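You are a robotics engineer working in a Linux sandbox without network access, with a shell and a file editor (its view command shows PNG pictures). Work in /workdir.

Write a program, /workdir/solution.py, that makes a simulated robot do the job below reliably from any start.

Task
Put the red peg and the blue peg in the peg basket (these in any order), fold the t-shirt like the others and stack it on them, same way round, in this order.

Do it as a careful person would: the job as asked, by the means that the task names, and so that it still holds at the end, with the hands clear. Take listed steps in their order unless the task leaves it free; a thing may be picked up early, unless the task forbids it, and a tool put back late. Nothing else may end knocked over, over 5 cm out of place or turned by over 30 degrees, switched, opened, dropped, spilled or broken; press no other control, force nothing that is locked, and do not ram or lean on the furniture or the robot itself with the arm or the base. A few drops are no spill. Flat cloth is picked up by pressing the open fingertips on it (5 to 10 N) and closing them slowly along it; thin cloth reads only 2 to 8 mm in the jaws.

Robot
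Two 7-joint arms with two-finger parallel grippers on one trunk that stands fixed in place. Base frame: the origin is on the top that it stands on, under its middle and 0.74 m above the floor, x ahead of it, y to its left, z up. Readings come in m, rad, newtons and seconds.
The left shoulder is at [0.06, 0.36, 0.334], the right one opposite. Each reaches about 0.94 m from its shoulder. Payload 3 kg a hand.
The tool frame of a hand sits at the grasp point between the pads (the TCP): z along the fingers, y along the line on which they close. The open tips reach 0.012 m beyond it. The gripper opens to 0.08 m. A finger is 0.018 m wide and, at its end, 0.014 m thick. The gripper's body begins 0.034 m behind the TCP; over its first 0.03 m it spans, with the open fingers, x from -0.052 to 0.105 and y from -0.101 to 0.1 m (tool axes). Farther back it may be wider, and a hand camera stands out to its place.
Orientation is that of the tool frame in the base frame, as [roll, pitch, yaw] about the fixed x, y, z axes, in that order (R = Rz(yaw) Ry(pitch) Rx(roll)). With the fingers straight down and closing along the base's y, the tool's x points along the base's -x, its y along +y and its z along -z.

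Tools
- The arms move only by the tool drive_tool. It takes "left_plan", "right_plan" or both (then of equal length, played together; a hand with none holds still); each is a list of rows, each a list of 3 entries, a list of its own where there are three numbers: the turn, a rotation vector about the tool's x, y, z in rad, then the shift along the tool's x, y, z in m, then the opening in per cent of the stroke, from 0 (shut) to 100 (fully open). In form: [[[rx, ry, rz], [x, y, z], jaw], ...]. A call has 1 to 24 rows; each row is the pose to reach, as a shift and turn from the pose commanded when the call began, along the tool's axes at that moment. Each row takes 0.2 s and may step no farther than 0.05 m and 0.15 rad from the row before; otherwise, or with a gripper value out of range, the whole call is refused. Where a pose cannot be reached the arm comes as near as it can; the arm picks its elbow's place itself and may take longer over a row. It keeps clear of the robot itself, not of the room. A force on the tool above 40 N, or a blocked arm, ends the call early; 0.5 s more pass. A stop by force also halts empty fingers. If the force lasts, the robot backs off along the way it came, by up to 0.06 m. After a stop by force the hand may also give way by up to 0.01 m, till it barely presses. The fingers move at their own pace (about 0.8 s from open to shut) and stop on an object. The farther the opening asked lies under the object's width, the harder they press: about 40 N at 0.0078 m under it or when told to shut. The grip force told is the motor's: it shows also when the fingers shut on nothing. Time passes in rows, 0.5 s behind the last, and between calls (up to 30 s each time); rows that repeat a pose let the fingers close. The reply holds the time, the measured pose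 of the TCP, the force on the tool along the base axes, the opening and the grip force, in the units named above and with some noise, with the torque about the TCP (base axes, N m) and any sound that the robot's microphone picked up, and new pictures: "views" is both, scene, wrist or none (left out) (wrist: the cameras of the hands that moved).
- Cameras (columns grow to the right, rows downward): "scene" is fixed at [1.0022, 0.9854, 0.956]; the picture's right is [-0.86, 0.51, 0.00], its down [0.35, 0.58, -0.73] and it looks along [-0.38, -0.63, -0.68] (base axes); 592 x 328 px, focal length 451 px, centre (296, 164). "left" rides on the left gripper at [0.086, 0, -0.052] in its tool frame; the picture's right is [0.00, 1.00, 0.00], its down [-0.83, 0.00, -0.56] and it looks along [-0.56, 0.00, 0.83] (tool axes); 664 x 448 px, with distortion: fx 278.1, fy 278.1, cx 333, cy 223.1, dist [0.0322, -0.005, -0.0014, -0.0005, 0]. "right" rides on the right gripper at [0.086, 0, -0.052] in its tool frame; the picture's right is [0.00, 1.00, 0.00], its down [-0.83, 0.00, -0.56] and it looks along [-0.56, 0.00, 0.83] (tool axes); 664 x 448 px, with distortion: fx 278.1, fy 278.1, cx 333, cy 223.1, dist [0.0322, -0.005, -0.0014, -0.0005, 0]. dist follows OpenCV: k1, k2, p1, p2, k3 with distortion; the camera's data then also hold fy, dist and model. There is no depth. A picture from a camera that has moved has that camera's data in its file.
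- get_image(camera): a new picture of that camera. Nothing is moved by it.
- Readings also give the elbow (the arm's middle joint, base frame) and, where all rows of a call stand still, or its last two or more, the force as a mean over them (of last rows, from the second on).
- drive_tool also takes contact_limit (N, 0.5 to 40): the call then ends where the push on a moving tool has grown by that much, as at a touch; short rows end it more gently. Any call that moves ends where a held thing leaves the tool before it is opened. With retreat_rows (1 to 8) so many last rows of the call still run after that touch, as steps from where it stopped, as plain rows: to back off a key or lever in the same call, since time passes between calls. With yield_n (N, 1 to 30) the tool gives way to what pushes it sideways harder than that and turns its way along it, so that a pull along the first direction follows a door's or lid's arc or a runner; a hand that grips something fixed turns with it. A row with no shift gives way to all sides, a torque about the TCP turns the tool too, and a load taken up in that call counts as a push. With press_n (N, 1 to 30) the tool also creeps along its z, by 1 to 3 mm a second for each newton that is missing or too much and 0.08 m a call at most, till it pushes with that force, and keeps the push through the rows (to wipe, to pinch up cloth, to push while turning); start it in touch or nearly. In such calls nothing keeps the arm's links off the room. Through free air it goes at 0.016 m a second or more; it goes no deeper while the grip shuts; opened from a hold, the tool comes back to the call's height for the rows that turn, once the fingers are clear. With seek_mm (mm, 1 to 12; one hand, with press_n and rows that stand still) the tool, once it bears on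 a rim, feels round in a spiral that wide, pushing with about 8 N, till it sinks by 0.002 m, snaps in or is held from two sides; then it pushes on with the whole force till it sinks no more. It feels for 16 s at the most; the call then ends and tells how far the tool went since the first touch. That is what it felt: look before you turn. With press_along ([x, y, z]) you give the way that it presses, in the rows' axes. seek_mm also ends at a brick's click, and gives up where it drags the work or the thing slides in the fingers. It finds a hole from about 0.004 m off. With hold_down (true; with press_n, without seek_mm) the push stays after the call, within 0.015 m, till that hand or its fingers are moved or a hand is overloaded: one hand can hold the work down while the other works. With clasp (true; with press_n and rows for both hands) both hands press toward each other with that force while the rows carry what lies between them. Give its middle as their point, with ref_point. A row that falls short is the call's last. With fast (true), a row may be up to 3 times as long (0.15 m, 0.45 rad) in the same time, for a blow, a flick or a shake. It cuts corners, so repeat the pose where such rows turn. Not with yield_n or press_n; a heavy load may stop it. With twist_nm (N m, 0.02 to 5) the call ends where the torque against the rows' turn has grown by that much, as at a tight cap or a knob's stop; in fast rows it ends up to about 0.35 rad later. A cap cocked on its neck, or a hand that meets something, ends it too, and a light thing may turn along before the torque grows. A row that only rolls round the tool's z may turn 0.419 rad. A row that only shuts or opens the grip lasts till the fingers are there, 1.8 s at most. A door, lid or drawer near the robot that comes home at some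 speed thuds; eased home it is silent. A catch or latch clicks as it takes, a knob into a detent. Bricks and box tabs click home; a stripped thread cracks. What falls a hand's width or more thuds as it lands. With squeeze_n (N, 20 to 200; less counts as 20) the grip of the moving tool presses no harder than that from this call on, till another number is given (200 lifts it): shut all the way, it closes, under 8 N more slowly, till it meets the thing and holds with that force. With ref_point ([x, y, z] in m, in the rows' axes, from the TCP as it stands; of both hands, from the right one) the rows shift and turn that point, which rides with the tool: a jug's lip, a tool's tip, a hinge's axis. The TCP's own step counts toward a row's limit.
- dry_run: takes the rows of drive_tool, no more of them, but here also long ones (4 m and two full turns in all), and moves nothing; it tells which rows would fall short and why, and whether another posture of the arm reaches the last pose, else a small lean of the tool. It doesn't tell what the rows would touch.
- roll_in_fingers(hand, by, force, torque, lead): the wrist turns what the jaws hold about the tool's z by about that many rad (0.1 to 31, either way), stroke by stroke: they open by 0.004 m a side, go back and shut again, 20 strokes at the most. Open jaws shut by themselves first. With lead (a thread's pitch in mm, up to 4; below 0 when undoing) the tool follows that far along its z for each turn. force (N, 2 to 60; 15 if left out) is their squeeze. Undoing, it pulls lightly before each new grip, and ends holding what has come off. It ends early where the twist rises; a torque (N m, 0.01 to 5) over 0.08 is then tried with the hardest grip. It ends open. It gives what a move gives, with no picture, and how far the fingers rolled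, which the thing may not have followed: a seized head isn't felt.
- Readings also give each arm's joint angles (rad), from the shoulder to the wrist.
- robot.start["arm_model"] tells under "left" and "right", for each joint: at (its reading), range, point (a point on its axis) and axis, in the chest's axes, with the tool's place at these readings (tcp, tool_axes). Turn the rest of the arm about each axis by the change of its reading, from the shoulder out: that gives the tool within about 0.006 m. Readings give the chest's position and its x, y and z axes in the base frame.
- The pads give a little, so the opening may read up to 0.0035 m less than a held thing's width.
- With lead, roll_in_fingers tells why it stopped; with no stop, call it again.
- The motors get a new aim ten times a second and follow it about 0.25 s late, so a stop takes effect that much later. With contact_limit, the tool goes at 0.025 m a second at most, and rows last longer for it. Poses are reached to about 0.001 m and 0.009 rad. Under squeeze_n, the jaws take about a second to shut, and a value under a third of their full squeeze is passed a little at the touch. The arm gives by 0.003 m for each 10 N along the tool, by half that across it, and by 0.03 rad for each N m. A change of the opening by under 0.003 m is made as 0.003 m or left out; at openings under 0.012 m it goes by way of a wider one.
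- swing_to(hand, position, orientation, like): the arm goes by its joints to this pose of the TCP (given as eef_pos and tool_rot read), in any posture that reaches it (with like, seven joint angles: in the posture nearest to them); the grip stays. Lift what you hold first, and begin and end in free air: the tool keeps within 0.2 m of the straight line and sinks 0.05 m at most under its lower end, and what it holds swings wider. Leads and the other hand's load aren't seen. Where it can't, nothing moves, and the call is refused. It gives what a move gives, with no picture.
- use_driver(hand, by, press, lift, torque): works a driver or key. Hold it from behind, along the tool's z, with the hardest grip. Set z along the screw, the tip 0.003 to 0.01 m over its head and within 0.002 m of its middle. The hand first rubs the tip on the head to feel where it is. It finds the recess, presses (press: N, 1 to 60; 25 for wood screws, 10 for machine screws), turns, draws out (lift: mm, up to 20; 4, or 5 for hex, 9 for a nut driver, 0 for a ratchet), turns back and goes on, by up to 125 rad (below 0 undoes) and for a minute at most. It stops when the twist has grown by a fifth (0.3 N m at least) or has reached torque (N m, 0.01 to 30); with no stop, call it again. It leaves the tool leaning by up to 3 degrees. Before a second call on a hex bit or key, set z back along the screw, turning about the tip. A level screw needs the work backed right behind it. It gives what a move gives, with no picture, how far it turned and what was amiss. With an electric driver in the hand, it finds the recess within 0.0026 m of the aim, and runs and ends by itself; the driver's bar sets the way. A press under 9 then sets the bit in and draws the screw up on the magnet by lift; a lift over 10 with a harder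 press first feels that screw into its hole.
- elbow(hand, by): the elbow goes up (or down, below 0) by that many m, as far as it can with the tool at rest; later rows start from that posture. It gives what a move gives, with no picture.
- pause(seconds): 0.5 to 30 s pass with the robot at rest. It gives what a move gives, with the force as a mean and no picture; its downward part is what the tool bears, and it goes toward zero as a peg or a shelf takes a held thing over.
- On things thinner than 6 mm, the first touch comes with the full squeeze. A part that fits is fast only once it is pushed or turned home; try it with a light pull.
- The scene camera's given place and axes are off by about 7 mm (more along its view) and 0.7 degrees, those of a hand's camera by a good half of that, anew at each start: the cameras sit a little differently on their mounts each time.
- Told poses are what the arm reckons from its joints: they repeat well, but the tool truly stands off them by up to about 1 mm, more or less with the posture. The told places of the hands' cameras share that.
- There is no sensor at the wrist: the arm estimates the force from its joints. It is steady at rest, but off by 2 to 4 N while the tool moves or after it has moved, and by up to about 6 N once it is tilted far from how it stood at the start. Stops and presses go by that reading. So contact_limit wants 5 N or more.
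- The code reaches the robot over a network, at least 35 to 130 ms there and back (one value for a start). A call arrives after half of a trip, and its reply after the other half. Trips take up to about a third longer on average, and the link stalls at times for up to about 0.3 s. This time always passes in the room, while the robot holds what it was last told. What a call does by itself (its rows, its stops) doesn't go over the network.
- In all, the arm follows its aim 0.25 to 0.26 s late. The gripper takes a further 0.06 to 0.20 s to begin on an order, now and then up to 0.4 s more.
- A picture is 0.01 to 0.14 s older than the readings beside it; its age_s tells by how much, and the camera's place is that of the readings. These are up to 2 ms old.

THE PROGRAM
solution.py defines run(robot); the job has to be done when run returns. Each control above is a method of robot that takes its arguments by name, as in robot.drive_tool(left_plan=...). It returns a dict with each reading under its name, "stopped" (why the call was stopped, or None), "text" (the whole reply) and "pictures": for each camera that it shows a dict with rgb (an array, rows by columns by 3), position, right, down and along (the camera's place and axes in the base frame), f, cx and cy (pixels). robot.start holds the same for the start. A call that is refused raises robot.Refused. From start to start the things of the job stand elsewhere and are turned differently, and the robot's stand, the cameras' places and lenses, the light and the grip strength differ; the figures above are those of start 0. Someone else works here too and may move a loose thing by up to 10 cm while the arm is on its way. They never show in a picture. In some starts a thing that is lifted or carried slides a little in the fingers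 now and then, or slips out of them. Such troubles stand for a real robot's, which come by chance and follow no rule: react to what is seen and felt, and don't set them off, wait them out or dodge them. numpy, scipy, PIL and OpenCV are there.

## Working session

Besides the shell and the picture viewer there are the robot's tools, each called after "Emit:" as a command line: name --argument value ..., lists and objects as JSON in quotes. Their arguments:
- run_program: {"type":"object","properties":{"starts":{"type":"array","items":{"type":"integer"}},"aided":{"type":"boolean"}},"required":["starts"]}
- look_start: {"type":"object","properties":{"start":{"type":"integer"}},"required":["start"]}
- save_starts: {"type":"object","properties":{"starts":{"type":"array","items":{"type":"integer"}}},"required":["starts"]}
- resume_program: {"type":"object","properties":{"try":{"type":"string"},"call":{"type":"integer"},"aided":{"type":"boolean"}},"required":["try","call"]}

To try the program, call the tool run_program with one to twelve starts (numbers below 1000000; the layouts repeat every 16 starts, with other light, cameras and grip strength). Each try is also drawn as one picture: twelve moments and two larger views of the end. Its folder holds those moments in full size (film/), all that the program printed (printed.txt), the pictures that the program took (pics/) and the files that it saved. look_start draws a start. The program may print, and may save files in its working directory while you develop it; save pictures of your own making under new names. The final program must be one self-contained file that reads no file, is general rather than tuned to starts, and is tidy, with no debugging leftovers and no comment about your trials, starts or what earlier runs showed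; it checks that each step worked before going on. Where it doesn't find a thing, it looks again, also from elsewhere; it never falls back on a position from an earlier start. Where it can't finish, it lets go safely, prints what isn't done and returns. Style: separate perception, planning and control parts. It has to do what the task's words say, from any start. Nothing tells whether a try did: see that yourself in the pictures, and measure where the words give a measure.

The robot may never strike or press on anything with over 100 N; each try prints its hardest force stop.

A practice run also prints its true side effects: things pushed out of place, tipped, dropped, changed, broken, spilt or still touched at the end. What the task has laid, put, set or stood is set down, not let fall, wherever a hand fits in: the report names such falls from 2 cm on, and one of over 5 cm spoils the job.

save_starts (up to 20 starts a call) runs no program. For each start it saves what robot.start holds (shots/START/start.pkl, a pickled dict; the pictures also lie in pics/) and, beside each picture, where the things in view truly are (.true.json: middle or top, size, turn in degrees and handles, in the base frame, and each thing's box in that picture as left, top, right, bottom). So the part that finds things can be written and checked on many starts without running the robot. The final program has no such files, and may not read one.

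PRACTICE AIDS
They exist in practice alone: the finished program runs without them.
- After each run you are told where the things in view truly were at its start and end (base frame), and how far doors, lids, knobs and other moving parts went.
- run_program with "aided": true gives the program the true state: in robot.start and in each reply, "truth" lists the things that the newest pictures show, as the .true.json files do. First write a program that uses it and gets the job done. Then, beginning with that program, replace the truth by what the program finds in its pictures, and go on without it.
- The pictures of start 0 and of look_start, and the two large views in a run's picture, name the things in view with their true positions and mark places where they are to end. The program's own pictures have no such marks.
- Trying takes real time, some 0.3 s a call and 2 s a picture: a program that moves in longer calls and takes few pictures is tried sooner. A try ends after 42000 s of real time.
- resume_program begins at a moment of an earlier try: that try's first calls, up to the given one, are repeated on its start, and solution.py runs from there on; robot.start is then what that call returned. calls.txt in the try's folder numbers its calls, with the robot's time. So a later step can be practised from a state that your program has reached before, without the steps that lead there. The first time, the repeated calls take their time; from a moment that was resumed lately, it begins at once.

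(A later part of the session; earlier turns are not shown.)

```bash
cd /workdir && cat src/c_planning.py
```

```text
# ======================================================================================
# Planning
# ======================================================================================

TWIST_MIDDLE = {"left": -np.pi / 4, "right": np.pi / 4}
TWIST_RANGE = 2.6
HAND_BODY = np.array([(x, y, -0.036) for x in (-0.035, 0.0, 0.035) for y in np.linspace(-0.101, 0.101, 9)]
                     + [(x, y, -0.034) for x in (-0.052, 0.07, 0.105) for y in (-0.03, 0.03)])
FINGER_BACK = np.array([(x, y, z) for x in (-0.01, 0.01) for y, z in ((0.014, 0.012), (0.03, -0.008), (0.048, -0.024))])


@dataclass
class Pose:
    """A hand: its TCP, the way its camera looks (yaw), the way its fingers lean, and its opening."""
    point: np.ndarray
    yaw: float
    lean: np.ndarray = field(default_factory=lambda: np.zeros(2))
    jaw: float = OPEN

    @property
    def place(self):
        return self.point[:2]

    @property
    def wrist(self):
        return self.point - 0.21 * self.axes()[:, 2]

    def axes(self):
        c, s = direction(self.yaw)
        tilt = Rotation.from_rotvec([self.lean[1], -self.lean[0], 0]).as_matrix()
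        return tilt @ np.array([[-c, -s, 0], [-s, c, 0], [0, 0, -1.0]])

    def toward(self, goal, part):
        return Pose(self.point + (goal.point - self.point) * part, self.yaw + (goal.yaw - self.yaw) * part,
                    self.lean + (goal.lean - self.lean) * part, goal.jaw)

    def gap_to(self, other):
        return norm(other.point - self.point) + 0.1 * abs(other.yaw - self.yaw)

    def but(self, **changes):
        return replace(self, **changes)

    def at_height(self, z):
        return self.but(point=at(self.point, z))

    def above(self, z):
        return self.at_height(max(z, self.point[2]))

    def shifted(self, way, dz=0.0):
        return self.but(point=self.point + at(way, dz))


def hand_underside(jaw):
    """Points of the hand that may meet something first, in the tool's axes."""
    finger = FINGER_BACK + [0, jaw / 2, 0]
    return np.vstack([HAND_BODY, finger, finger * [1, -1, 1]])


def within_workspace(hand, place):
    """Whether the arm works at this place with its elbow up and clear of the mast at the origin."""
    shoulder = SHOULDER[hand][:2]
    way, radius = unit(place - shoulder), norm(place - shoulder)
    nearest = shoulder + np.clip(-shoulder @ way, 0, radius) * way
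    return radius > 0.31 and norm(nearest) > 0.125


def azimuth(hand, place):
    return heading(place[:2] - SHOULDER[hand][:2])


def easy_yaw(hand, place):
    """The yaw that puts the wrist's last joint in the middle of its range."""
    return azimuth(hand, place) + TWIST_MIDDLE[hand]


def unwrapped(hand, place, yaw):
    return easy_yaw(hand, place) + wrap(yaw - easy_yaw(hand, place))


def stretch(hand, pose):
    """The distance from shoulder to wrist that a pose asks for."""
    fingers = pose.axes()[:, 2]
    offset = pose.wrist - SHOULDER[hand]
    depth = offset @ fingers
    return float(np.hypot(norm(offset - depth * fingers) - 0.088, depth))


def wrist_straight(hand, pose):
    """Whether a pose at the table's height comes near the singular posture of the wrist."""
    return norm(pose.place - SHOULDER[hand][:2]) - 0.39 < pose.lean @ direction(azimuth(hand, pose.place))


def leaned(pose, way, leans, suits):
    """The pose with the first of these further leans that suits, or else with the last."""
    poses = [pose.but(lean=pose.lean + lean * way) for lean in leans]
    return next(filter(suits, poses), poses[-1])


def within_reach(hand, pose, limit=0.7):
    """The pose, leaning outward no more than the arm's length asks."""
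    return leaned(pose, direction(azimuth(hand, pose.place)), np.arange(0, 1.3, 0.02), lambda p: stretch(hand, p) <= limit)


def reaching(hand, point, yaw):
    """A shut hand in the air, as near to upright and to this yaw as the arm allows."""
    middle = easy_yaw(hand, point)
    pose = within_reach(hand, Pose(point, float(np.clip(yaw, middle - TWIST_RANGE, middle + TWIST_RANGE)), jaw=0.0), 0.68)
    return leaned(pose, -direction(azimuth(hand, point)), LEANS, lambda p: norm((p.wrist - SHOULDER[hand])[:2]) > 0.405)


def roomy(hand, pose):
    """The pose, moved to a distance from the shoulder at which the arm rises without twisting."""
    radius = norm(pose.place - SHOULDER[hand][:2])
    return pose.shifted((np.clip(radius, 0.53, 0.75) - radius) * direction(azimuth(hand, pose.place)))


def mast_gap(pose):
    body = np.vstack([HAND_BODY, HAND_BODY - [0, 0, 0.06]])
    return min(np.linalg.norm((pose.point + body @ pose.axes().T)[:, :2], axis=1).min(), norm(pose.wrist[:2]) - 0.08)


def viewpoint(place, height, yaw=-np.pi / 2):
    """The pose in which the hand's camera looks straight down on a place."""
    pose = Pose(np.zeros(3), yaw, -0.597 * direction(yaw))
    return pose.but(point=at(place, height) - pose.axes() @ [0.086, 0, -0.052])


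SURVEY = viewpoint(vec(0.46, -0.27), 0.55)
RIGHT_REST = Pose(vec(0.03, -0.66, 0.3), -np.pi / 4)
HOMES = {"left": (SURVEY, [0.5, 0.4, 0.0, 1.1, 0.0, 2.2, 0.0]),
         "right": (RIGHT_REST, [0.0, -0.3, 0.0, 2.5, 0.0, 1.0, 0.0])}
PILE_VIEWS = [viewpoint(vec(0.14, -0.25), 0.45), viewpoint(vec(0.2, -0.3), 0.55), viewpoint(vec(0.08, -0.3), 0.4)]
TRAY_VIEWS = [viewpoint(vec(0.76, -0.26), 0.33), viewpoint(vec(0.7, -0.3), 0.48), viewpoint(vec(0.7, -0.05), 0.45)]
TURNED_VIEWS = [viewpoint(vec(0.66, -0.2), 0.52, 0.6), viewpoint(vec(0.76, -0.22), 0.26, 0.7)]
SHIRT_VIEWS = [viewpoint(vec(0.5, -0.12), 0.6), viewpoint(vec(0.3, -0.3), 0.58)]
LONG_LAY = [vec(0.38, -0.34, 0.58), vec(0.7, 0.035, 0.06), vec(0.73, 0.07, 0.035)]
SHORT_LAY = [vec(0.4, -0.31, 0.46), vec(0.6, -0.085, 0.07), vec(0.63, -0.05, 0.035)]
HEM_LINE = -0.445
FOLD_LINE = {"cuff": 0.086, "corner": 0.079}
SWING_WAY, SWING_HEIGHT = 0.12, 0.53
RISE = 0.7
RELAY, ASKEW = vec(0.425, -0.3), -0.95
SPLAY = (0.3, 0.3)
COLLAR_END = 0.096
LEANS = np.arange(0, 0.66, 0.05)


@dataclass
class Room:
    """What stands on the table and is to be kept clear of."""
    pile: Frame
    basket: np.ndarray

    @property
    def middle(self):
        """The u at which the shirt is spread, between the pile and the basket."""
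        pile_end = self.pile.corners(FOLDED_LENGTH, FOLDED_WIDTH)[:, 0].max()
        return float(np.clip(pile_end + 0.243, 0.45, 0.47))

    def clearance(self, pose):
        """How far the hand stays above the pile, the basket and the robot's own feet."""
        points = pose.point + hand_underside(pose.jaw) @ pose.axes().T
        places = points[:, :2]
        tops = np.where(self.pile.encloses(places, FOLDED_LENGTH + 0.036, FOLDED_WIDTH + 0.04), PILE_TOP, -1.0)
        tops[np.linalg.norm(places - self.basket, axis=1) < BASKET_RADIUS + 0.012] = BASKET_RIM
        tops[np.linalg.norm(places, axis=1) < 0.075] = 1.0
        tops[np.linalg.norm(places - SHOULDER["left"][:2], axis=1) < 0.13] = 1.0
        return float((points[:, 2] - tops).min())

    def on_board(self, pose):
        tips = pose.place + np.outer([-1, 1], perp(direction(pose.yaw))) * (pose.jaw / 2 + 0.014)
        return self.pile.encloses(tips, BOARD_LENGTH + 0.02, BOARD_WIDTH + 0.02).any()

    def pinch_pose(self, hand, place, closing, jaw, yaw_near=None, freedom=np.pi / 2):
        """A pose with both fingertips on the table, closing as nearly along `closing` as reach and room allow.

        Near the shoulder the fingers lean inward, because a straight wrist is a singular one.
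        """
        if not within_workspace(hand, place):
            return None
        easy = easy_yaw(hand, place)
        yaw_near = easy if yaw_near is None else yaw_near
        radius, outward = norm(place - SHOULDER[hand][:2]), azimuth(hand, place)
        options = []
        for turn, side in itertools.product(np.linspace(-freedom, freedom, 9), (-np.pi / 2, np.pi / 2)):
            yaw = unwrapped(hand, place, heading(closing) + side + turn)
            if abs(yaw - easy) < (TWIST_RANGE if radius > 0.4 else 1.7):
                cost = 2 * abs(turn) + 0.3 * abs(yaw - yaw_near) + 1.5 * self.on_board(Pose(at(place, 0), yaw, jaw=jaw))
                ease = np.clip(1.7 * (0.475 - radius), 0, 0.25) * np.cos(yaw - outward)
                for tilt, roll in itertools.product(np.linspace(-0.6, 0.6, 25), (0.0, -0.06, 0.06, -0.12, 0.12)):
                    pose = Pose(at(place, 0.0125 * np.cos(tilt) + 0.007 * abs(np.sin(tilt)) + 0.01 * abs(roll)), yaw,
                                tilt * direction(yaw) + roll * perp(direction(yaw)), jaw)
                    options.append((cost + 2 * abs(tilt + ease) + 4 * abs(roll) + 2 * wrist_straight(hand, pose), pose))
        poses = (pose for _, pose in sorted(options, key=lambda option: option[0]))
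        return next((pose for pose in poses if stretch(hand, pose) < 0.705 and self.clearance(pose) > 0.003), None)

    def peg_grip(self, peg):
        """The left hand across a peg, leaning outward only as far as its reach asks."""
        def option(turn):
            yaw = unwrapped("left", peg.place, peg.axis + turn)
            return leaned(Pose(at(peg.place, 0.025), yaw, -0.1 * direction(yaw), 0.04), direction(azimuth("left", peg.place)),
                          np.arange(0, 0.5, 0.02), lambda pose: stretch("left", pose) < 0.695)

        def cost(pose):
            twist = abs(pose.yaw - easy_yaw("left", peg.place))
            camera_low = max(pose.lean @ direction(pose.yaw), 0)
            return twist + 20 * (twist > TWIST_RANGE) + 10 * camera_low + 5 * (self.clearance(pose) < 0)

        return min(map(option, (0, np.pi)), key=cost)

    def tip_grip(self, hand, shirt, tip, bite, turn=0.0):
        """A pinch at a corner of the outline, for a hand that is to turn by `turn` afterwards."""
        inward = shirt.inward(tip)
        place = np.maximum(tip + bite * inward, vec(-1, FRONT_EDGE + 0.012))
        return self.pinch_pose(hand, place, perp(inward), 0.055, easy_yaw(hand, place) - turn / 2)

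    def tip_grips(self, shirt, tips, bite):
        return share_out(tips, lambda hand, tip, turn: self.tip_grip(hand, shirt, tip, bite, turn))

    def corner_grip(self, hand, place, closing, turn):
        return self.pinch_pose(hand, place, closing, 0.045, azimuth(hand, place) + 0.3 - turn / 2, 0.8)

    def hem_grips(self, shirt, hem):
        sides = shirt.sides(hem, 0.015, 0.04) + vec(0.014, -0.014)
        corners = [hem.place(shirt.extent(hem, b - 0.008, b + 0.008)[0] + 0.008, b) for b in sides]
        return share_out(corners, lambda hand, place, turn: self.corner_grip(hand, place, hem.along, turn))


def share_out(places, grip_at):
    """Grips of the two hands at two places, shared so that the arms get there; None if they cannot."""
    for left, right in sorted(itertools.permutations(places), key=lambda pair: (pair[1] - pair[0]) @ vec(1, 0.6)):
        angle = heading(left - right)
        if -1.05 < angle < 2.0:
            grips = {"left": grip_at("left", left, -angle), "right": grip_at("right", right, -angle)}
            if all(grips.values()):
                return grips
    return None


def line_of(grips):
    """Middle, heading (from the right hand to the left) and length of the line between two grips."""
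    across = grips["left"].place - grips["right"].place
    return grips["right"].place + across / 2, heading(across), norm(across)


def carry_line(grips, stations):
    """Paths on which two hands keep their distance through stations of (u, v, z, heading)."""
    middle, start, span = line_of(grips)
    stations = np.array([(*middle, 0.06, start), *stations], float)
    steps = [stations[0]]
    for here, there in zip(stations, stations[1:]):
        count = int(abs(there[3] - here[3]) / 0.4) + 1
        steps += [here + (there - here) * (k + 1) / count for k in range(count)]
    return {hand: [reaching(hand, at(step[:2] + sign * span / 2 * direction(step[3]), step[2]),
                            grips[hand].yaw + step[3] - start) for step in steps]
            for hand, sign in zip(HANDS, (1, -1))}


def hem_lay(room, grips):
    """Paths on which the shirt is lifted by its hem and laid down toward the front edge.

    It is swung a little toward the robot first and lands on its way back, so that its top trails.
    """
    (u0, v0), angle, _ = line_of(grips)
    u, v, z = room.middle, max(-0.12 - max(0.16 * angle, -0.06 * angle), -0.38), SWING_HEIGHT
    lift = [((u + u0) / 2, min(v, (v + v0) / 2), 0.28, angle), (u, v, 0.49, 0.5 * angle), (u, min(0.8 * v, -0.12), z, 0)]
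    rest = [(u, -SWING_WAY, z, 0)] * 7
    lay = [(u, 0, z, 0), (u, -0.01, z - 0.09, 0), (u, -0.35, 0.09, 0), (u, HEM_LINE + 0.022, 0.025, 0)]
    paths = carry_line(grips, lift + rest + lay)
    return [{hand: path[part] for hand, path in paths.items()} for part in (slice(-len(lay)), slice(-len(lay), None))]


def side_grip(room, shirt, hem, side, hand, part):
    """A pinch at the cuff or at the hem's corner: across the side edge if there is room, else along it."""
    out, edge = side * hem.across, side_point(shirt, hem, side, part)
    grips = (room.pinch_pose(hand, edge - depth * out, closing, 0.028, freedom=0.5)
             for depth, closing in ((0.004, out), (0.01, hem.along), (0.025, hem.along), (0.04, hem.along)))
    grip = next((grip for grip in grips if grip and norm(grip.lean) < 0.3 and not wrist_straight(hand, grip)), None)
    log('side', side, hand, part, np.round(hem.local(edge), 3), grip and (round(grip.yaw, 2), grip.lean.round(2)))  #DEV
    return grip


def side_travel(grip, hem, side, part):
    """How far a pinched side edge is laid over, so that the fold comes to lie at the pile's width."""
    out = side * hem.across
    a, b = hem.local(grip.place)
    bite = grip.jaw / 2 * abs(perp(direction(grip.yaw)) @ out) + 0.009 * abs(direction(grip.yaw) @ out)
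    if part == "cuff":
        return hem.place(a - 0.011 + 0.007 * side, side * (2 * FOLD_LINE["cuff"] + bite + 0.015) - b) - grip.place
    return hem.place(0.024, side * (2 * FOLD_LINE["corner"] + bite + 0.015 - (HEM_WIDTH / 2 - 0.004))) - grip.place


def half_fold(strip, hem):
    """Grips at both corners of the strip's hem, and how far they are laid over to end under the collar."""
    middle = strip.sides(hem, 0.03, 0.07).mean()
    right, left = (hem.place(strip.extent(hem, b - 0.008, b + 0.008)[0] + 0.005, b) for b in middle + vec(-0.052, 0.052))
    grips = pinch_pair(right, left, hem.along, 0.08, (0.35, 0.35), 0.04)
    sideways = (strip.sides(hem, 0.33, 0.41).mean() - middle) / 2
    goal = strip.extent(hem, -0.06, 0.06)[0] + SHIRT_LENGTH - 0.007
    return grips, {hand: (goal - hem.local(grip.place)[0]) * hem.along + sideways * hem.across for hand, grip in grips.items()}


def seam_grips(room, shirt, hem):
    """Grips on the near side seam, at the hem's corner and under the arm."""
    armpit = hem.place(0.245, shirt.sides(hem, 0.2, 0.23)[0] + 0.008)
    return {"left": room.pinch_pose("left", armpit, hem.along, 0.04, -np.pi, 0.3),
            "right": side_grip(room, shirt, hem, -1, "right", "corner")}


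def page_turn(room, grips):
    """Paths on which the near side seam is lifted and laid down on the far side, like a book's page."""
    (_, v), angle, _ = line_of(grips)
    return carry_line(grips, [(room.middle + du, v + dv, z, angle) for du, dv, z in (
        (-0.09, 0, 0.16), (-0.03, -0.02, 0.46), (-0.15, 0, 0.46), (-0.16, 0, 0.36), (0.11, 0, 0.08), (0.15, 0, 0.035))])


def fold_arc(grip, travel, rise, end_height, count):
    """The path on which a pinched edge is laid over by `travel`."""
    angles = np.linspace(0, np.pi, count + 1)[1:]
    heights = grip.point[2] + (end_height - grip.point[2]) * angles / np.pi + rise * norm(travel) / 2 * np.sin(angles)
    return [grip.but(point=at(grip.place + travel * (1 - np.cos(angle)) / 2, z), jaw=0.0)
            for angle, z in zip(angles, heights)]


def pair_at(middle, angle, span, z, splay=(0.0, 0.0), lean=(0.0, 0.0), jaw=0.0):
    """Both hands, their cameras outward, at the ends of a line that heads from the right one to the left."""
    way = direction(angle)
    return {"left": Pose(at(middle + span / 2 * way, z), angle - np.pi, vec(*lean) - splay[0] * way, jaw),
            "right": Pose(at(middle - span / 2 * way, z), angle, vec(*lean) + splay[1] * way, jaw)}


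def paths_through(pairs):
    return {hand: [pair[hand] for pair in pairs] for hand in HANDS}


def pinch_pair(right, left, inward, roll, splay, jaw):
    """Grips at the edge of a thick layer, rolled so that the outer fingers reach the table."""
    pair = pair_at((left + right) / 2, heading(left - right), norm(left - right), 0.0115 + 0.027 * roll, splay, roll * inward, jaw)
    return {hand: pair[hand].shifted((0, 0), 0.006 * abs(tilt)) for hand, tilt in zip(HANDS, splay)}


def collar_grips(bundle, frame):
    """Grips on both sides of the collar that take the shoulders and the hem together."""
    middle = bundle.sides(frame, 0.14, 0.19).mean()
    ends = [frame.place(bundle.extent(frame, b - 0.012, b + 0.012)[1] - 0.009, b) for b in middle + vec(-0.066, 0.066)]
    return pinch_pair(*ends, -frame.along, 0.13, SPLAY, 0.046)


def over_pile(pile, a, b, z, span, ahead):
    """Both hands abreast over the pile; their fingers lean ahead, and aside to give the right arm room."""
    pair = pair_at(pile.place(a, b), pile.angle - np.pi / 2, span, z, (5 * max(0.165 - span, 0), 0), ahead * pile.along)
    right = leaned(pair["right"], -pile.across, np.arange(0.1, 0.79, 0.02), lambda pose: stretch("right", pose) > 0.228)
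    return {"left": pair["left"].but(lean=pair["left"].lean + right.lean - pair["right"].lean), "right": right}


def laying_path(pile, span):
    """Let the hanging bundle down just before the pile and draw it on; the right arm clears mast and shoulder."""
    def path(first, last):
        stations = [(-0.135, 0.33, first), *np.linspace((-0.135, 0.27, first), (COLLAR_END, 0.073, last), 6)]
        return [over_pile(pile, a, 0, z, span, ahead) for a, z, ahead in stations]

    def cost(choice):
        rights = [pair["right"] for pair in path(*choice)]
        cramped = 4 * max(0.052 - min(map(mast_gap, rights)), 0) + max(0.228 - min(stretch("right", pose) for pose in rights), 0)
        asides = [-pose.lean @ pile.across for pose in rights]
        return 20 * cramped + 0.3 * abs(choice[0]) + 0.5 * abs(choice[1] + 0.2) + max(asides) + asides[-1]

    best = min(itertools.product(np.arange(-0.3, 0.46, 0.15), np.arange(-0.2, 0.31, 0.1)), key=cost)
    log('lay', np.round(best, 2), round(min(stretch("right", pair["right"]) for pair in path(*best)), 3), round(min(mast_gap(pair["right"]) for pair in path(*best)), 3), [round(float(-pair["right"].lean @ pile.across), 2) for pair in path(*best)])  #DEV
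    return [over_pile(pile, -0.135, 0.08, 0.33, span, best[0] / 2)] + path(*best)


def way_off(pose, way):
    """The opened fingers tip ahead, so that the edge they held falls forward, and rise."""
    tipped = pose.but(lean=pose.lean + 0.3 * way)
    return [tipped.shifted(0.022 * way, 0.012), tipped.shifted(0.01 * way, 0.05), tipped.shifted(-0.09 * way, 0.08)]


def way_across(grips):
    """The way on which the hands pass each other to grips where the left one is on the right."""
    middle, angle, span = line_of(grips)
    return [pair_at(middle, 1.0, 0.3, 0.2, SPLAY, jaw=0.046), pair_at(middle, angle - 0.25, span + 0.06, 0.1, SPLAY, jaw=0.046)]


def way_face_up(grips, inward):
    """The legs of the way on which two hands lift the bundle by its collar end and lay it askew on its other side."""
    middle, angle, span = line_of(grips)
    behind = direction(-0.65 + np.pi / 2)
    lift = [pair_at(place, turn, span, z, SPLAY) for place, turn, z in (
        (middle + 0.02 * inward, angle, 0.08), (middle + 0.06 * inward, angle, 0.2), (middle + 0.06 * inward, angle - 0.2, 0.28),
        (RELAY + 0.27 * behind, -0.65, 0.28))]
    lay = [pair_at(RELAY + way * behind, turn, span, z, SPLAY, lean * behind) for way, turn, z, lean in (
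        (0.25, -0.65, 0.225, 0.0), (0.17, -0.65, 0.18, 0.1), (0.08, -0.7, 0.1, 0.2), (0.025, -0.8, 0.04, 0.2), (0.0, ASKEW, 0.026, 0.2))]
    return [lift, lay]


def way_to_pile(pile, grips, inward):
    """The legs of the way on which two hands lift the bundle by its collar end, turn it and lay it on the pile."""
    middle, angle, span = line_of(grips)
    turn = [pair_at(place, turn, span, z, SPLAY) for place, turn, z in (
        (middle + 0.02 * inward, angle - 0.1, 0.08), (middle + 0.06 * inward, 1.7, 0.2), (vec(0.44, -0.23), 1.3, 0.32),
        (vec(0.385, -0.16), 0.45, 0.32), (vec(0.34, -0.4), 0.2, 0.32))]
    lay = laying_path(pile, span)
    return [turn, lay[:3], lay[3:]]
```

```bash
cd /workdir && cat src/e_job.py
```

```text
# ======================================================================================
# The job
# ======================================================================================

PEG_COLOURS = ("red", "blue")
SLACKS = (0.0, 0.002, 0.005, 0.03)


def survey_room(arms):
    """Find the pile and the basket, and learn from them how the camera sits on its mount."""
    arms.go_home()
    pictures = [arms.picture()]
    pile_picture = look_for_pile(arms)[0]
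    pictures += [arms.look_from(view) for view in TURNED_VIEWS + TRAY_VIEWS[:1]]
    baskets = [(picture, find_basket(picture)) for picture in pictures]
    sightings = [[(picture, at(place, BASKET_RIM)) for picture, place in baskets if place is not None]]
    for colour in PEG_COLOURS:
        pegs = [(picture, find_peg(picture, colour)) for picture in pictures]
        sightings.append([(picture, at(peg.place, PEG_MIDDLE)) for picture, peg in pegs if peg])
    arms.mount = fit_mount(sightings)
    log('mount', arms.mount.round(4).tolist(), [len(s) for s in sightings])  #DEV
    return Room(find_pile(remounted(pile_picture, arms.mount)) or look_for_pile(arms)[1], look_for_basket(arms)[1])


def look_for(arms, name, find, views):
    """The first picture from these views that shows a thing, and what was found in it."""
    for view in views:
        picture = arms.look_from(view.but(jaw=0.0) if arms.holds("left") else view)
        found = find(picture)
        if found is not None:
            return picture, found
    raise Setback(f"the {name} is nowhere to be seen")


def look_for_pile(arms):
    return look_for(arms, "pile", find_pile, PILE_VIEWS)


def look_for_basket(arms):
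    return look_for(arms, "basket", find_basket, TRAY_VIEWS)


def let_go(arms, room):
    """Lower whatever the hands hold onto the free part of the table, and open them."""
    holding = [hand for hand in HANDS if arms.holds(hand)]
    for hand in reversed(HANDS):
        with contextlib.suppress(Setback):
            pose = arms.pose(hand)
            if holding[:1] == [hand] and pose.point[2] > 0.06:
                place = np.clip(pose.place, vec(room.middle - 0.04, -0.3), vec(room.middle + 0.08, -0.18))
                yaw = easy_yaw(hand, place)
                arms.move({hand: [pose.above(0.14), reaching(hand, at(place, max(pose.point[2], 0.14)), yaw),
                                  reaching(hand, at(place, 0.09), yaw)]})
                arms.touch_down(hand, reaching(hand, at(place, 0.025), yaw))
        with contextlib.suppress(Setback):
            if arms.jaw[hand] < 0.03:
                arms.grip([hand], 0.04)
            if hand == "right" and "left" in holding:
                arms.move({hand: [arms.pose(hand).above(0.2), RIGHT_REST]})


def recover(arms, room, setback):
    print("setback:", str(setback)[:120])
    log('setback', setback)  #DEV
    let_go(arms, room)


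def look_at_shirt(arms, room):
    """The shirt's outline, seen with the hands out of the way; notes on the way what has been moved."""
    arms.go_home()
    picture = arms.picture()
    basket, pile = find_basket(picture), find_pile(picture)
    if basket is not None:
        room.basket = basket
    if pile is not None and norm(pile.origin - room.pile.origin) > 0.03:
        room.pile = pile
    shirt = find_shirt(picture, room.pile, room.basket)
    return shirt or look_for(arms, "shirt", lambda seen: find_shirt(seen, room.pile, room.basket), SHIRT_VIEWS)[1]


class PegWork:
    """Puts the pegs in the basket with the left hand."""

    GRIP_HEIGHT, CARRY_HEIGHT = 0.027, 0.083

    def __init__(self, arms, room):
        self.arms, self.room = arms, room

    def do(self):
        """Returns the colours of the pegs that are not in the basket in the end."""
        missing, misses = list(PEG_COLOURS), 0
        for _ in range(9):
            try:
                picture, self.room.basket = look_for_basket(self.arms)
                missing = [colour for colour in PEG_COLOURS if not peg_lies_in(picture, colour, self.room.basket)]
                if not missing:
                    break
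                others = [find_peg(picture, colour) for colour in PEG_COLOURS if colour not in missing]
                self.pick(missing[misses // 2 % len(missing)], picture)
                self.set_in_basket([peg for peg in others if peg])
            except Setback as setback:
                misses += 1
                recover(self.arms, self.room, setback)
        return missing

    def pose_at(self, peg, z, jaw):
        return self.room.peg_grip(peg).at_height(z).but(jaw=jaw)

    def pick(self, colour, picture):
        arms = self.arms
        peg = find_peg(picture, colour)
        for _ in range(3):
            peg = peg or look_for(arms, colour + " peg", lambda seen: find_peg(seen, colour), TRAY_VIEWS)[1]
            hover = self.pose_at(peg, 0.1, 0.045)
            arms.move({"left": [hover]})
            peg = find_peg(arms.picture(), colour)
            if peg and norm(peg.place - hover.place) < 0.012:
                break
        else:
            raise Setback(f"the {colour} peg does not lie still")
        arms.move({"left": [self.pose_at(peg, 0.045, 0.04)]}, step=0.025)
        arms.touch_down("left", self.pose_at(peg, 0.012, 0.04))
        grip = self.pose_at(peg, min(arms.pose("left").point[2] + 0.005, self.GRIP_HEIGHT), 0.04)
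        arms.play({"left": [grip, grip, grip.but(jaw=0.0)]})
        if not 0.006 < arms.opening("left") < 0.028:
            raise Setback(f"the {colour} peg is not in the jaws")
        arms.carry({"left": [arms.pose("left").at_height(self.CARRY_HEIGHT)]}, step=0.025)

    def set_in_basket(self, others):
        arms, room = self.arms, self.room
        axis = others[0].axis if others else arms.pose("left").yaw
        side = perp(direction(axis))
        if others and (others[0].place - room.basket) @ side > 0:
            side = -side
        for _ in range(3):
            above = self.pose_at(Peg(room.basket + 0.012 * side, axis), self.CARRY_HEIGHT, 0.0)
            arms.carry({"left": [above]}, step=0.035)
            seen = find_basket(arms.picture(), least_score=0.25)
            if seen is not None and norm(seen - room.basket) < 0.007:
                break
            aim, room.basket = room.basket, look_for_basket(arms)[1]
            if norm(room.basket - aim) < 0.005:
                arms.carry({"left": [above]})
                break
        else:
            raise Setback("the basket does not stand still")
        low = above.at_height(0.044 if others else 0.037)
        if not arms.touch_down("left", low) and arms.pose("left").point[2] > 0.056:
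            arms.move({"left": [above]})
            raise Setback("the peg met something on its way into the basket")
        arms.grip(["left"], arms.opening("left") + 0.01)
        arms.move({"left": [arms.pose("left").at_height(0.12)]}, step=0.025)


class Spreading:
    """Gets the shirt to lie flat on its face, with the hem along the table's front edge.

    Hung from any point and drawn out, a shirt ends in a hem corner or a sleeve. Hung from that, it
    ends in the corner diagonally opposite. Held by this diagonal its lowest flap is the other
    sleeve, held by both sleeves it shows a clean hem, and held by the hem it falls open.
    """

    def __init__(self, arms, room):
        self.arms, self.room = arms, room
        self.last_lay, self.held = None, None
        self.lines = self.hem_lays = self.misses = 0

    def do(self):
        """Returns the flat shirt's outline and the frame of its hem."""
        for _ in range(24):
            try:
                shirt = look_at_shirt(self.arms, self.room)
                log('look', self.last_lay, self.lines, self.hem_lays, self.misses)  #DEV
                hem = find_hem(shirt)
                if hem and self.lies_ready(shirt, hem):
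                    return shirt, hem
                self.lay_anew(shirt, hem)
                self.misses = 0
            except Setback as setback:
                self.misses += 1
                recover(self.arms, self.room, setback)
        raise Setback("the shirt could not be spread out")

    def in_place(self, hem):
        return norm(hem.origin - vec(self.room.middle, HEM_LINE)) < 0.035 and abs(hem.angle - np.pi / 2) < 0.12

    def lies_ready(self, shirt, hem):
        log('placed', self.in_place(hem), hem, 'uneven', round(unevenness(shirt, hem), 3), 'up', faces_up(shirt, hem))  #DEV
        return self.in_place(hem) and not faces_up(shirt, hem) and unevenness(shirt, hem) < 0.009 + 0.003 * self.hem_lays

    def lay_anew(self, shirt, hem):
        """Make the most advanced of the lays that the shirt's state and the arms' reach allow."""
        room, bite = self.room, 0.018 + 0.008 * min(self.misses, 2)
        if self.misses < 2:
            if hem and self.last_lay == "hem" and self.in_place(hem):
                if faces_up(shirt, hem):
                    return self.turn_over(shirt, hem)
                cuffs = [side_point(shirt, hem, side, "cuff") for side in (1, -1)]
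                grips = self.hem_lays in (2, 4) and room.tip_grips(shirt, cuffs, bite)
                if grips:
                    return self.lay_by_tips(grips, "sleeves")
            grips = hem and self.hem_lays < 5 and room.hem_grips(shirt, hem)
            if grips:
                return self.lay_by_hem(grips)
            grips = self.last_lay == "diagonal" and room.tip_grips(shirt, flap_corners(shirt, self.held), bite)
            if grips:
                return self.lay_by_tips(grips, "sleeves")
            if self.last_lay not in (None, "heap") and self.hem_lays < 5:
                for tips in shirt.tip_pairs():
                    grips = norm(np.subtract(*tips)) > 0.48 - 0.012 * self.lines and room.tip_grips(shirt, tips, bite)
                    if grips:
                        return self.lay_by_tips(grips, "diagonal")
        ends = [tip for pair in shirt.tip_pairs() for tip in sorted(pair, key=sum, reverse=self.misses % 4 > 1)]
        grip = next(filter(None, (room.tip_grip("left", shirt, tip, bite) for tip in ends)), None)
        if grip is None or self.misses % 5 == 4 or (self.last_lay is None and shirt.length() < 0.32):
            return self.lay_heap(shirt)
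        self.take({"left": grip})
        self.draw_out(LONG_LAY, "line")
        self.lines, self.hem_lays = self.lines + 1, 0

    def take(self, grips):
        self.arms.pinch(grips)
        self.last_lay = None

    def lay_heap(self, shirt):
        arms = self.arms
        grip = self.room.pinch_pose("left", shirt.thickest_place(), vec(1, 0), 0.06)
        if grip is None:
            raise Setback("the shirt is out of reach")
        arms.move({"left": [grip.at_height(0.2), grip.at_height(0.075)]})
        arms.grip(["left"], 0.0)
        if arms.opening("left") < 0.002:
            arms.grip(["left"], grip.jaw)
            arms.touch_down("left", grip)
            arms.grip(["left"], 0.0)
        arms.check_hold(["left"])
        self.draw_out(SHORT_LAY, "heap")

    def take_off_pile(self):
        """Draw a badly laid shirt off the pile, unless it lies on the table for the most part."""
        arms, room = self.arms, self.room
        arms.go_home()
        loose = find_shirt(arms.picture(), room.pile, room.basket)
        if loose and loose.area > 0.03:
            return
        for place in room.pile.place(vec(-0.06, 0.02, -0.09), vec(0.05, 0.06, 0.02)):
            grip = Pose(at(place, PILE_TOP + 0.013), -np.pi / 2, jaw=0.05)
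            arms.move({"left": [grip.at_height(0.16), grip.at_height(0.1)]})
            arms.touch_down("left", grip)
            arms.grip(["left"], 0.0)
            if arms.holds("left"):
                arms.carry({"left": [grip.but(jaw=0.0).shifted((0.05, 0), 0.15)]})
                return self.draw_out(SHORT_LAY, "heap")

    def draw_out(self, points, name):
        """Let the shirt hang from the left hand and lay it in a line, its lowest corner at the end."""
        arms = self.arms
        arms.carry({"left": [arms.pose("left").at_height(0.25)] + [reaching("left", point, -1.2) for point in points]})
        arms.grip(["left"], 0.06)
        self.last_lay = name

    def lay_by_tips(self, grips, name):
        """Hang the shirt between both hands and lay it down toward the robot."""
        self.take(grips)
        (u0, v0), angle, span = line_of(grips)
        u = max(self.room.middle, 0.23 + span / 2)
        paths = carry_line(grips, [(u0, v0, 0.25, angle), (u, -0.3, 0.44, 0), (u, -0.37, 0.42, 0), (u, -0.37, 0.35, 0),
                                   (u, -0.06, 0.07, 0), (u, -0.03, 0.03, 0)])
        self.arms.carry(paths)
        self.arms.grip(HANDS, 0.05)
        self.last_lay, self.held = name, [path[-1].place for path in paths.values()]

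    def lay_by_hem(self, grips):
        """Hang the shirt by its hem and lay it down toward the front edge."""
        self.take(grips)
        self.hem_lays += 1
        for paths in hem_lay(self.room, grips):
            self.arms.carry(paths)
        self.arms.sweep_off(dict.fromkeys(HANDS, vec(0, -0.03)))
        self.last_lay = "hem"

    def turn_over(self, shirt, hem):
        grips = seam_grips(self.room, shirt, hem)
        self.take(grips)
        self.arms.carry(page_turn(self.room, grips))
        self.arms.grip(HANDS, 0.03)
        self.last_lay, self.hem_lays = "page", 0


class Folding:
    """Folds the flat shirt: both sides in, then the hem up to the collar."""

    def __init__(self, arms, room):
        self.arms, self.room = arms, room

    def do(self, shirt, hem):
        for side in (1, -1):
            shirt = self.fold_side(shirt, hem, side)
        self.fold_in_half(shirt, hem)

    def lay_over(self, grips, travels, rise, height):
        count = int(max(map(norm, travels.values())) / 0.035) + 3
        self.arms.carry({hand: [within_reach(hand, pose) for pose in fold_arc(grip, travels[hand], rise, height, count)]
                         for hand, grip in grips.items()})
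        self.arms.grip(grips, 0.016)

    def fold_side(self, shirt, hem, side):
        """Fold in the far (+1) or the near (-1) side; what springs back or slips is folded again."""
        for _ in range(5):
            edges = side_edges(shirt, hem, side)
            log('edges', edges.round(3).tolist())  #DEV
            loose = [part for part, edge in (("cuff", edges[2]), ("corner", edges[0])) if edge > 0.118]
            if not loose:
                break
            parts = {"left" if side > 0 else "right": loose[0]}
            if side < 0 and len(loose) == 2 and side_grip(self.room, shirt, hem, side, "left", "cuff"):
                parts = {"left": "cuff", "right": "corner"}
            try:
                grips = {hand: side_grip(self.room, shirt, hem, side, hand, part) for hand, part in parts.items()}
                self.arms.pinch(grips)
                self.lay_over(grips, {hand: side_travel(grips[hand], hem, side, part) for hand, part in parts.items()}, RISE, 0.026)
            except Setback as setback:
                recover(self.arms, self.room, setback)
            shirt = look_at_shirt(self.arms, self.room)
        if np.abs(side_edges(shirt, hem, side) - FOLDED_WIDTH / 2).max() > 0.03:
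            raise Setback("a side is not folded where it should be")
        return shirt

    def fold_in_half(self, strip, hem):
        """Draw the strip a little toward the front edge and lay its hem over toward the collar."""
        arms = self.arms
        grips, travels = half_fold(strip, hem)
        arms.pinch(grips)
        drawn = {hand: Pose(at(grip.place - 0.12 * hem.along, 0.024), grip.yaw, grip.lean - 0.08 * hem.along, 0.0) for hand, grip in grips.items()}
        arms.carry({hand: [within_reach(hand, pose)] for hand, pose in drawn.items()}, step=0.025)
        tee(arms, 'drawn')  #DEV
        self.lay_over(drawn, travels, 0.72, 0.036)
        tee(arms, 'halved')  #DEV


class Stacking:
    """Turns the folded shirt face up and lays it on the pile.

    Two hands carry it by its open end, which keeps its layers together. They cannot turn it by half
    a turn in one go, so they lay it down askew in between and change places.
    """

    def __init__(self, arms, room):
        self.arms, self.room = arms, room
        self.reached_pile = False

    def do(self, slack):
        """Returns by how much the shirt is out of place on the pile."""
        arms, room = self.arms, self.room
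        self.turn_face_up(*self.look_at_bundle(np.pi / 2, slack))
        arms.go_home()
        room.pile = look_for_pile(arms)[1]
        bundle, frame = self.look_at_bundle(ASKEW - np.pi / 2, slack)
        if bundle.print_place is None:
            raise Setback("the bundle does not show its front")
        self.lay_on_pile(bundle, frame)
        above = viewpoint(np.maximum(room.pile.origin, vec(0.09, -1)), 0.44)
        error = look_for(arms, "pile", lambda seen: misplacement(seen, room.pile), [above] + PILE_VIEWS)[1]  #DEV
        arms.look_from(Pose(at(room.pile.origin + vec(0.2, -0.03), 0.16), -np.pi, 0.2 * direction(np.pi)))  #DEV
        return error  #DEV
        return look_for(arms, "pile", lambda seen: misplacement(seen, room.pile), [above] + PILE_VIEWS)[1]

    def look_at_bundle(self, collar_heading, slack):
        bundle = look_at_shirt(self.arms, self.room)
        log('bundle' if collar_heading > 0 else 'face up')  #DEV
        if misfolding(bundle, direction(collar_heading)) > 0.025 + slack:
            raise Setback("the bundle is not of the others' size")
        return bundle, end_of(bundle, direction(collar_heading))[0]

    def convey(self, poses):
        """Carry the hanging bundle gently, and let it come to rest."""
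        self.arms.carry(paths_through(poses + poses[-1:] * 3), step=0.027)
        tee(self.arms)  #DEV

    def turn_face_up(self, bundle, frame):
        arms = self.arms
        grips = collar_grips(bundle, frame)
        arms.pinch(grips)
        for leg in way_face_up(grips, -frame.along):
            self.convey(leg)
        arms.grip(HANDS, 0.022)
        arms.move({hand: [arms.pose(hand).shifted(0.025 * direction(ASKEW - np.pi / 2), 0.012)] for hand in HANDS}, step=0.015)
        arms.move(paths_through([pair_at(RELAY, ASKEW / 2, 0.25, 0.15, jaw=0.022)]))
        tee(arms, 'face up')  #DEV

    def lay_on_pile(self, bundle, frame):
        arms, pile = self.arms, self.room.pile
        grips = collar_grips(bundle, frame)
        turn, approach, lay = way_to_pile(pile, grips, -frame.along)
        arms.move(paths_through(way_across(grips)))
        arms.pinch(grips, hover=0.06)
        self.convey(turn)
        arms.raise_elbow("left")
        self.reached_pile = True
        self.convey(approach)
        self.convey(lay)
        arms.grip(HANDS, 0.022)
        arms.move({hand: way_off(arms.pose(hand), pile.along) for hand in HANDS}, step=0.015)
        arms.go_home()
        tee(arms, 'piled')  #DEV


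def fold_and_stack(arms, room):
    """Tells whether the shirt lies neatly on the pile; one that does not is shaken out and folded anew."""
    stacking = Stacking(arms, room)
    for slack in SLACKS:
        try:
            spreading = Spreading(arms, room)
            if stacking.reached_pile:
                spreading.take_off_pile()
            shirt, hem = spreading.do()
            log('flat')  #DEV
            stacking = Stacking(arms, room)
            Folding(arms, room).do(shirt, hem)
            if stacking.do(slack) < min(0.02 + slack, 0.025):
                return True
            print("setback: the shirt does not lie square on the pile")
        except Setback as setback:
            recover(arms, room, setback)
    return False


def run(robot):
    arms = Arms(robot)
    try:
        room = survey_room(arms)
    except Setback as setback:
        print("Nothing is done:", setback)
        return
    log(room)  #DEV
    pegs = PegWork(arms, room)
    pegs.do()
    stacked = fold_and_stack(arms, room)
    with contextlib.suppress(Setback):
        arms.go_home()
    missing = pegs.do()
    with contextlib.suppress(Setback):
        arms.go_home()
    for colour in missing:
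        print(f"Not done: the {colour} peg is not in the basket.")
    if not stacked:
        print("Not done: the t-shirt does not lie neatly folded on the pile.")
```

```bash
cd /workdir && cat src/d_control.py
```

```text
# ======================================================================================
# Control
# ======================================================================================

class Setback(Exception):
    """A step did not work out; the things have to be looked at anew."""


class Crowded(Setback):
    """A move ended early because one arm had to make way for the other."""


class Arms:
    """The robot's two hands, driven in the table frame."""

    def __init__(self, robot):
        self.robot = robot
        self.readings = dict(robot.start)
        self.jaw = {hand: 0.0 if self.readings[hand + "_finger_force"] > 5 else min(OPEN, self.opening(hand))
                    for hand in HANDS}
        self.mount = np.zeros(6)

    def call(self, control, **arguments):
        try:
            reply = getattr(self.robot, control)(**arguments)
        except self.robot.Refused as refusal:
            raise Setback(f"{control} was refused: {refusal}")
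        self.readings.update(reply)
        return reply

    def opening(self, hand):
        return self.readings[hand + "_opening"]

    def push(self, hand):
        """The upward force on the hand."""
        return self.readings[hand + "_ft_force"][2]

    def holds(self, hand):
        return self.jaw[hand] == 0 and 0.0006 < self.opening(hand) < 0.035

    def pose(self, hand):
        point = BASE_TO_TABLE @ self.readings[hand + "_eef_pos"]
        axes = BASE_TO_TABLE @ Rotation.from_euler("xyz", self.readings[hand + "_tool_rot"]).as_matrix()
        lean = unit(axes[:2, 2]) * np.arccos(np.clip(-axes[2, 2], -1, 1))
        upright_x = Rotation.from_rotvec([-lean[1], lean[0], 0]).apply(axes[:, 0])
        return Pose(point, unwrapped(hand, point, heading(-upright_x)), lean, self.jaw[hand])

    def play(self, rows, **options):
        """Drive the hands through equally long lists of poses, one pose a row."""
        total = len(next(iter(rows.values())))
        size = int(np.ceil(total / np.ceil(total / 24)))
        for first in range(0, total, size):
            plans = {}
            for hand, poses in rows.items():
                origin = poses[first - 1] if first else self.pose(hand)
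                back = origin.axes().T
                plans[hand + "_plan"] = [[Rotation.from_matrix(back @ pose.axes()).as_rotvec().tolist(),
                                          (back @ (pose.point - origin.point)).tolist(),
                                          float(np.clip(100 * pose.jaw / OPEN, 0, 100))]
                                         for pose in poses[first:first + size]]
                self.jaw[hand] = poses[first:first + size][-1].jaw
            reply = self.call("drive_tool", **plans, **options)
            short = max(norm(self.pose(hand).point - poses[first:first + size][-1].point) for hand, poses in rows.items())
            if reply["stopped"] or short > 0.025:
                crowded = "other arm" in (reply["stopped"] or reply["text"])
                raise (Crowded if crowded else Setback)(reply["stopped"] or "a hand fell short of its goal")

    def move(self, paths, step=0.046, tries=3, **options):
        """Drive the hands together in straight lines through their lists of poses."""
        here = {hand: self.pose(hand) for hand in paths}
        rows = {hand: [] for hand in paths}
        for leg in range(max(map(len, paths.values()))):
            there = {hand: path[min(leg, len(path) - 1)] for hand, path in paths.items()}
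            count = int(np.ceil(max(max(norm(there[hand].point - here[hand].point) / step,
                                        np.hypot(there[hand].yaw - here[hand].yaw,
                                                 norm(there[hand].lean - here[hand].lean)) / 0.13)
                                    for hand in paths) + 1e-6))
            for hand in paths:
                rows[hand] += [here[hand].toward(there[hand], (k + 1) / count) for k in range(count)]
            here = there
        try:
            self.play(rows, **options)
        except Crowded:
            if tries == 1:
                raise
            gaps = sum(np.array([self.pose(hand).gap_to(pose) for pose in poses]) for hand, poses in rows.items())
            self.move({hand: poses[np.argmin(gaps):] for hand, poses in rows.items()}, step, tries - 1, **options)

    def grip(self, hands, jaw, **options):
        self.play({hand: [self.pose(hand).but(jaw=jaw)] for hand in hands}, **options)

    def pinch(self, grips, hover=0.14):
        """Press the open fingertips on the cloth and close them; fails if a hand comes up empty."""
        if not grips or not all(grips.values()):
            raise Setback("the cloth is out of reach")
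        self.move({hand: [self.pose(hand).above(hover), grip.at_height(hover), grip.shifted((0, 0), 0.03)]
                   for hand, grip in grips.items()})
        unloaded = {hand: self.push(hand) for hand in grips}
        for margin in (0.012, 0.007, 0.003, 0.0):
            sinking = {hand: [grip.shifted((0, 0), margin)] for hand, grip in grips.items()
                       if self.push(hand) - unloaded[hand] < 6}
            if sinking:
                with contextlib.suppress(Setback):
                    self.move(sinking, step=0.007)
        for _ in range(2):
            try:
                self.grip(grips, 0.0)
                break
            except Setback:
                continue
        self.check_hold(grips)

    def sweep_off(self, ways):
        """Open the fingers a little and move them on, so that the edge they held falls forward."""
        self.grip(ways, 0.018)
        self.move({hand: [self.pose(hand).shifted(way, 0.002)] for hand, way in ways.items()}, step=0.015)

    def check_hold(self, hands):
        for hand in hands:
            if not self.holds(hand):
                raise Setback(f"the {hand} hand holds nothing")

    def carry(self, paths, **options):
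        self.move(paths, **options)
        self.check_hold(paths)

    def twist(self, hand):
        """How far the arm has turned its elbow or its wrist out of the upright plane."""
        joints = self.readings[hand + "_joint angles"]
        return max(abs(joints[2]), abs(joints[4]))

    def raise_elbow(self, hand):
        for _ in range(3):
            if abs(self.readings[hand + "_joint angles"][2]) > 0.3:
                with contextlib.suppress(Setback):
                    self.call("elbow", hand=hand, by=0.2)

    def go_home(self, twist=0.38):
        """Both hands rise and go to their resting poses, the right one first, and the elbows go up."""
        left, right = self.pose("left").above(0.14), self.pose("right").above(0.14)
        onward = [roomy("left", left), SURVEY] if self.twist("left") < 0.7 else [left.above(0.2)]
        try:
            self.move({"left": [left] + onward, "right": [right, RIGHT_REST]})
        except Setback:
            for hand in ("right", "left", "right"):
                with contextlib.suppress(Setback):
                    self.move({hand: [roomy(hand, self.pose(hand).above(0.2)), HOMES[hand][0]]})
        for hand in HANDS:
            if self.twist(hand) > twist or norm(self.pose(hand).point - HOMES[hand][0].point) > 0.03:
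                self.swing_home(hand)

    def swing_home(self, hand):
        pose, upright = HOMES[hand]
        self.call("swing_to", hand=hand, position=(BASE_TO_TABLE.T @ pose.point).tolist(), like=upright,
                  orientation=Rotation.from_matrix(BASE_TO_TABLE.T @ pose.axes()).as_euler("xyz").tolist())
        if self.jaw[hand] != pose.jaw:
            self.grip([hand], pose.jaw)

    def touch_down(self, hand, pose):
        """Go slowly to a pose; tells whether the hand got there without meeting anything."""
        try:
            self.move({hand: [pose]}, step=0.01, contact_limit=10)
        except Setback:
            return False
        return True

    def picture(self):
        """A new picture of the left hand's camera."""
        return remounted(self.call("get_image", camera="left")["pictures"]["left"], self.mount)

    def look_from(self, pose):
        with contextlib.suppress(Crowded):
            self.move({"left": [self.pose("left").above(0.16), pose]}, tries=1)
        return self.picture()
```

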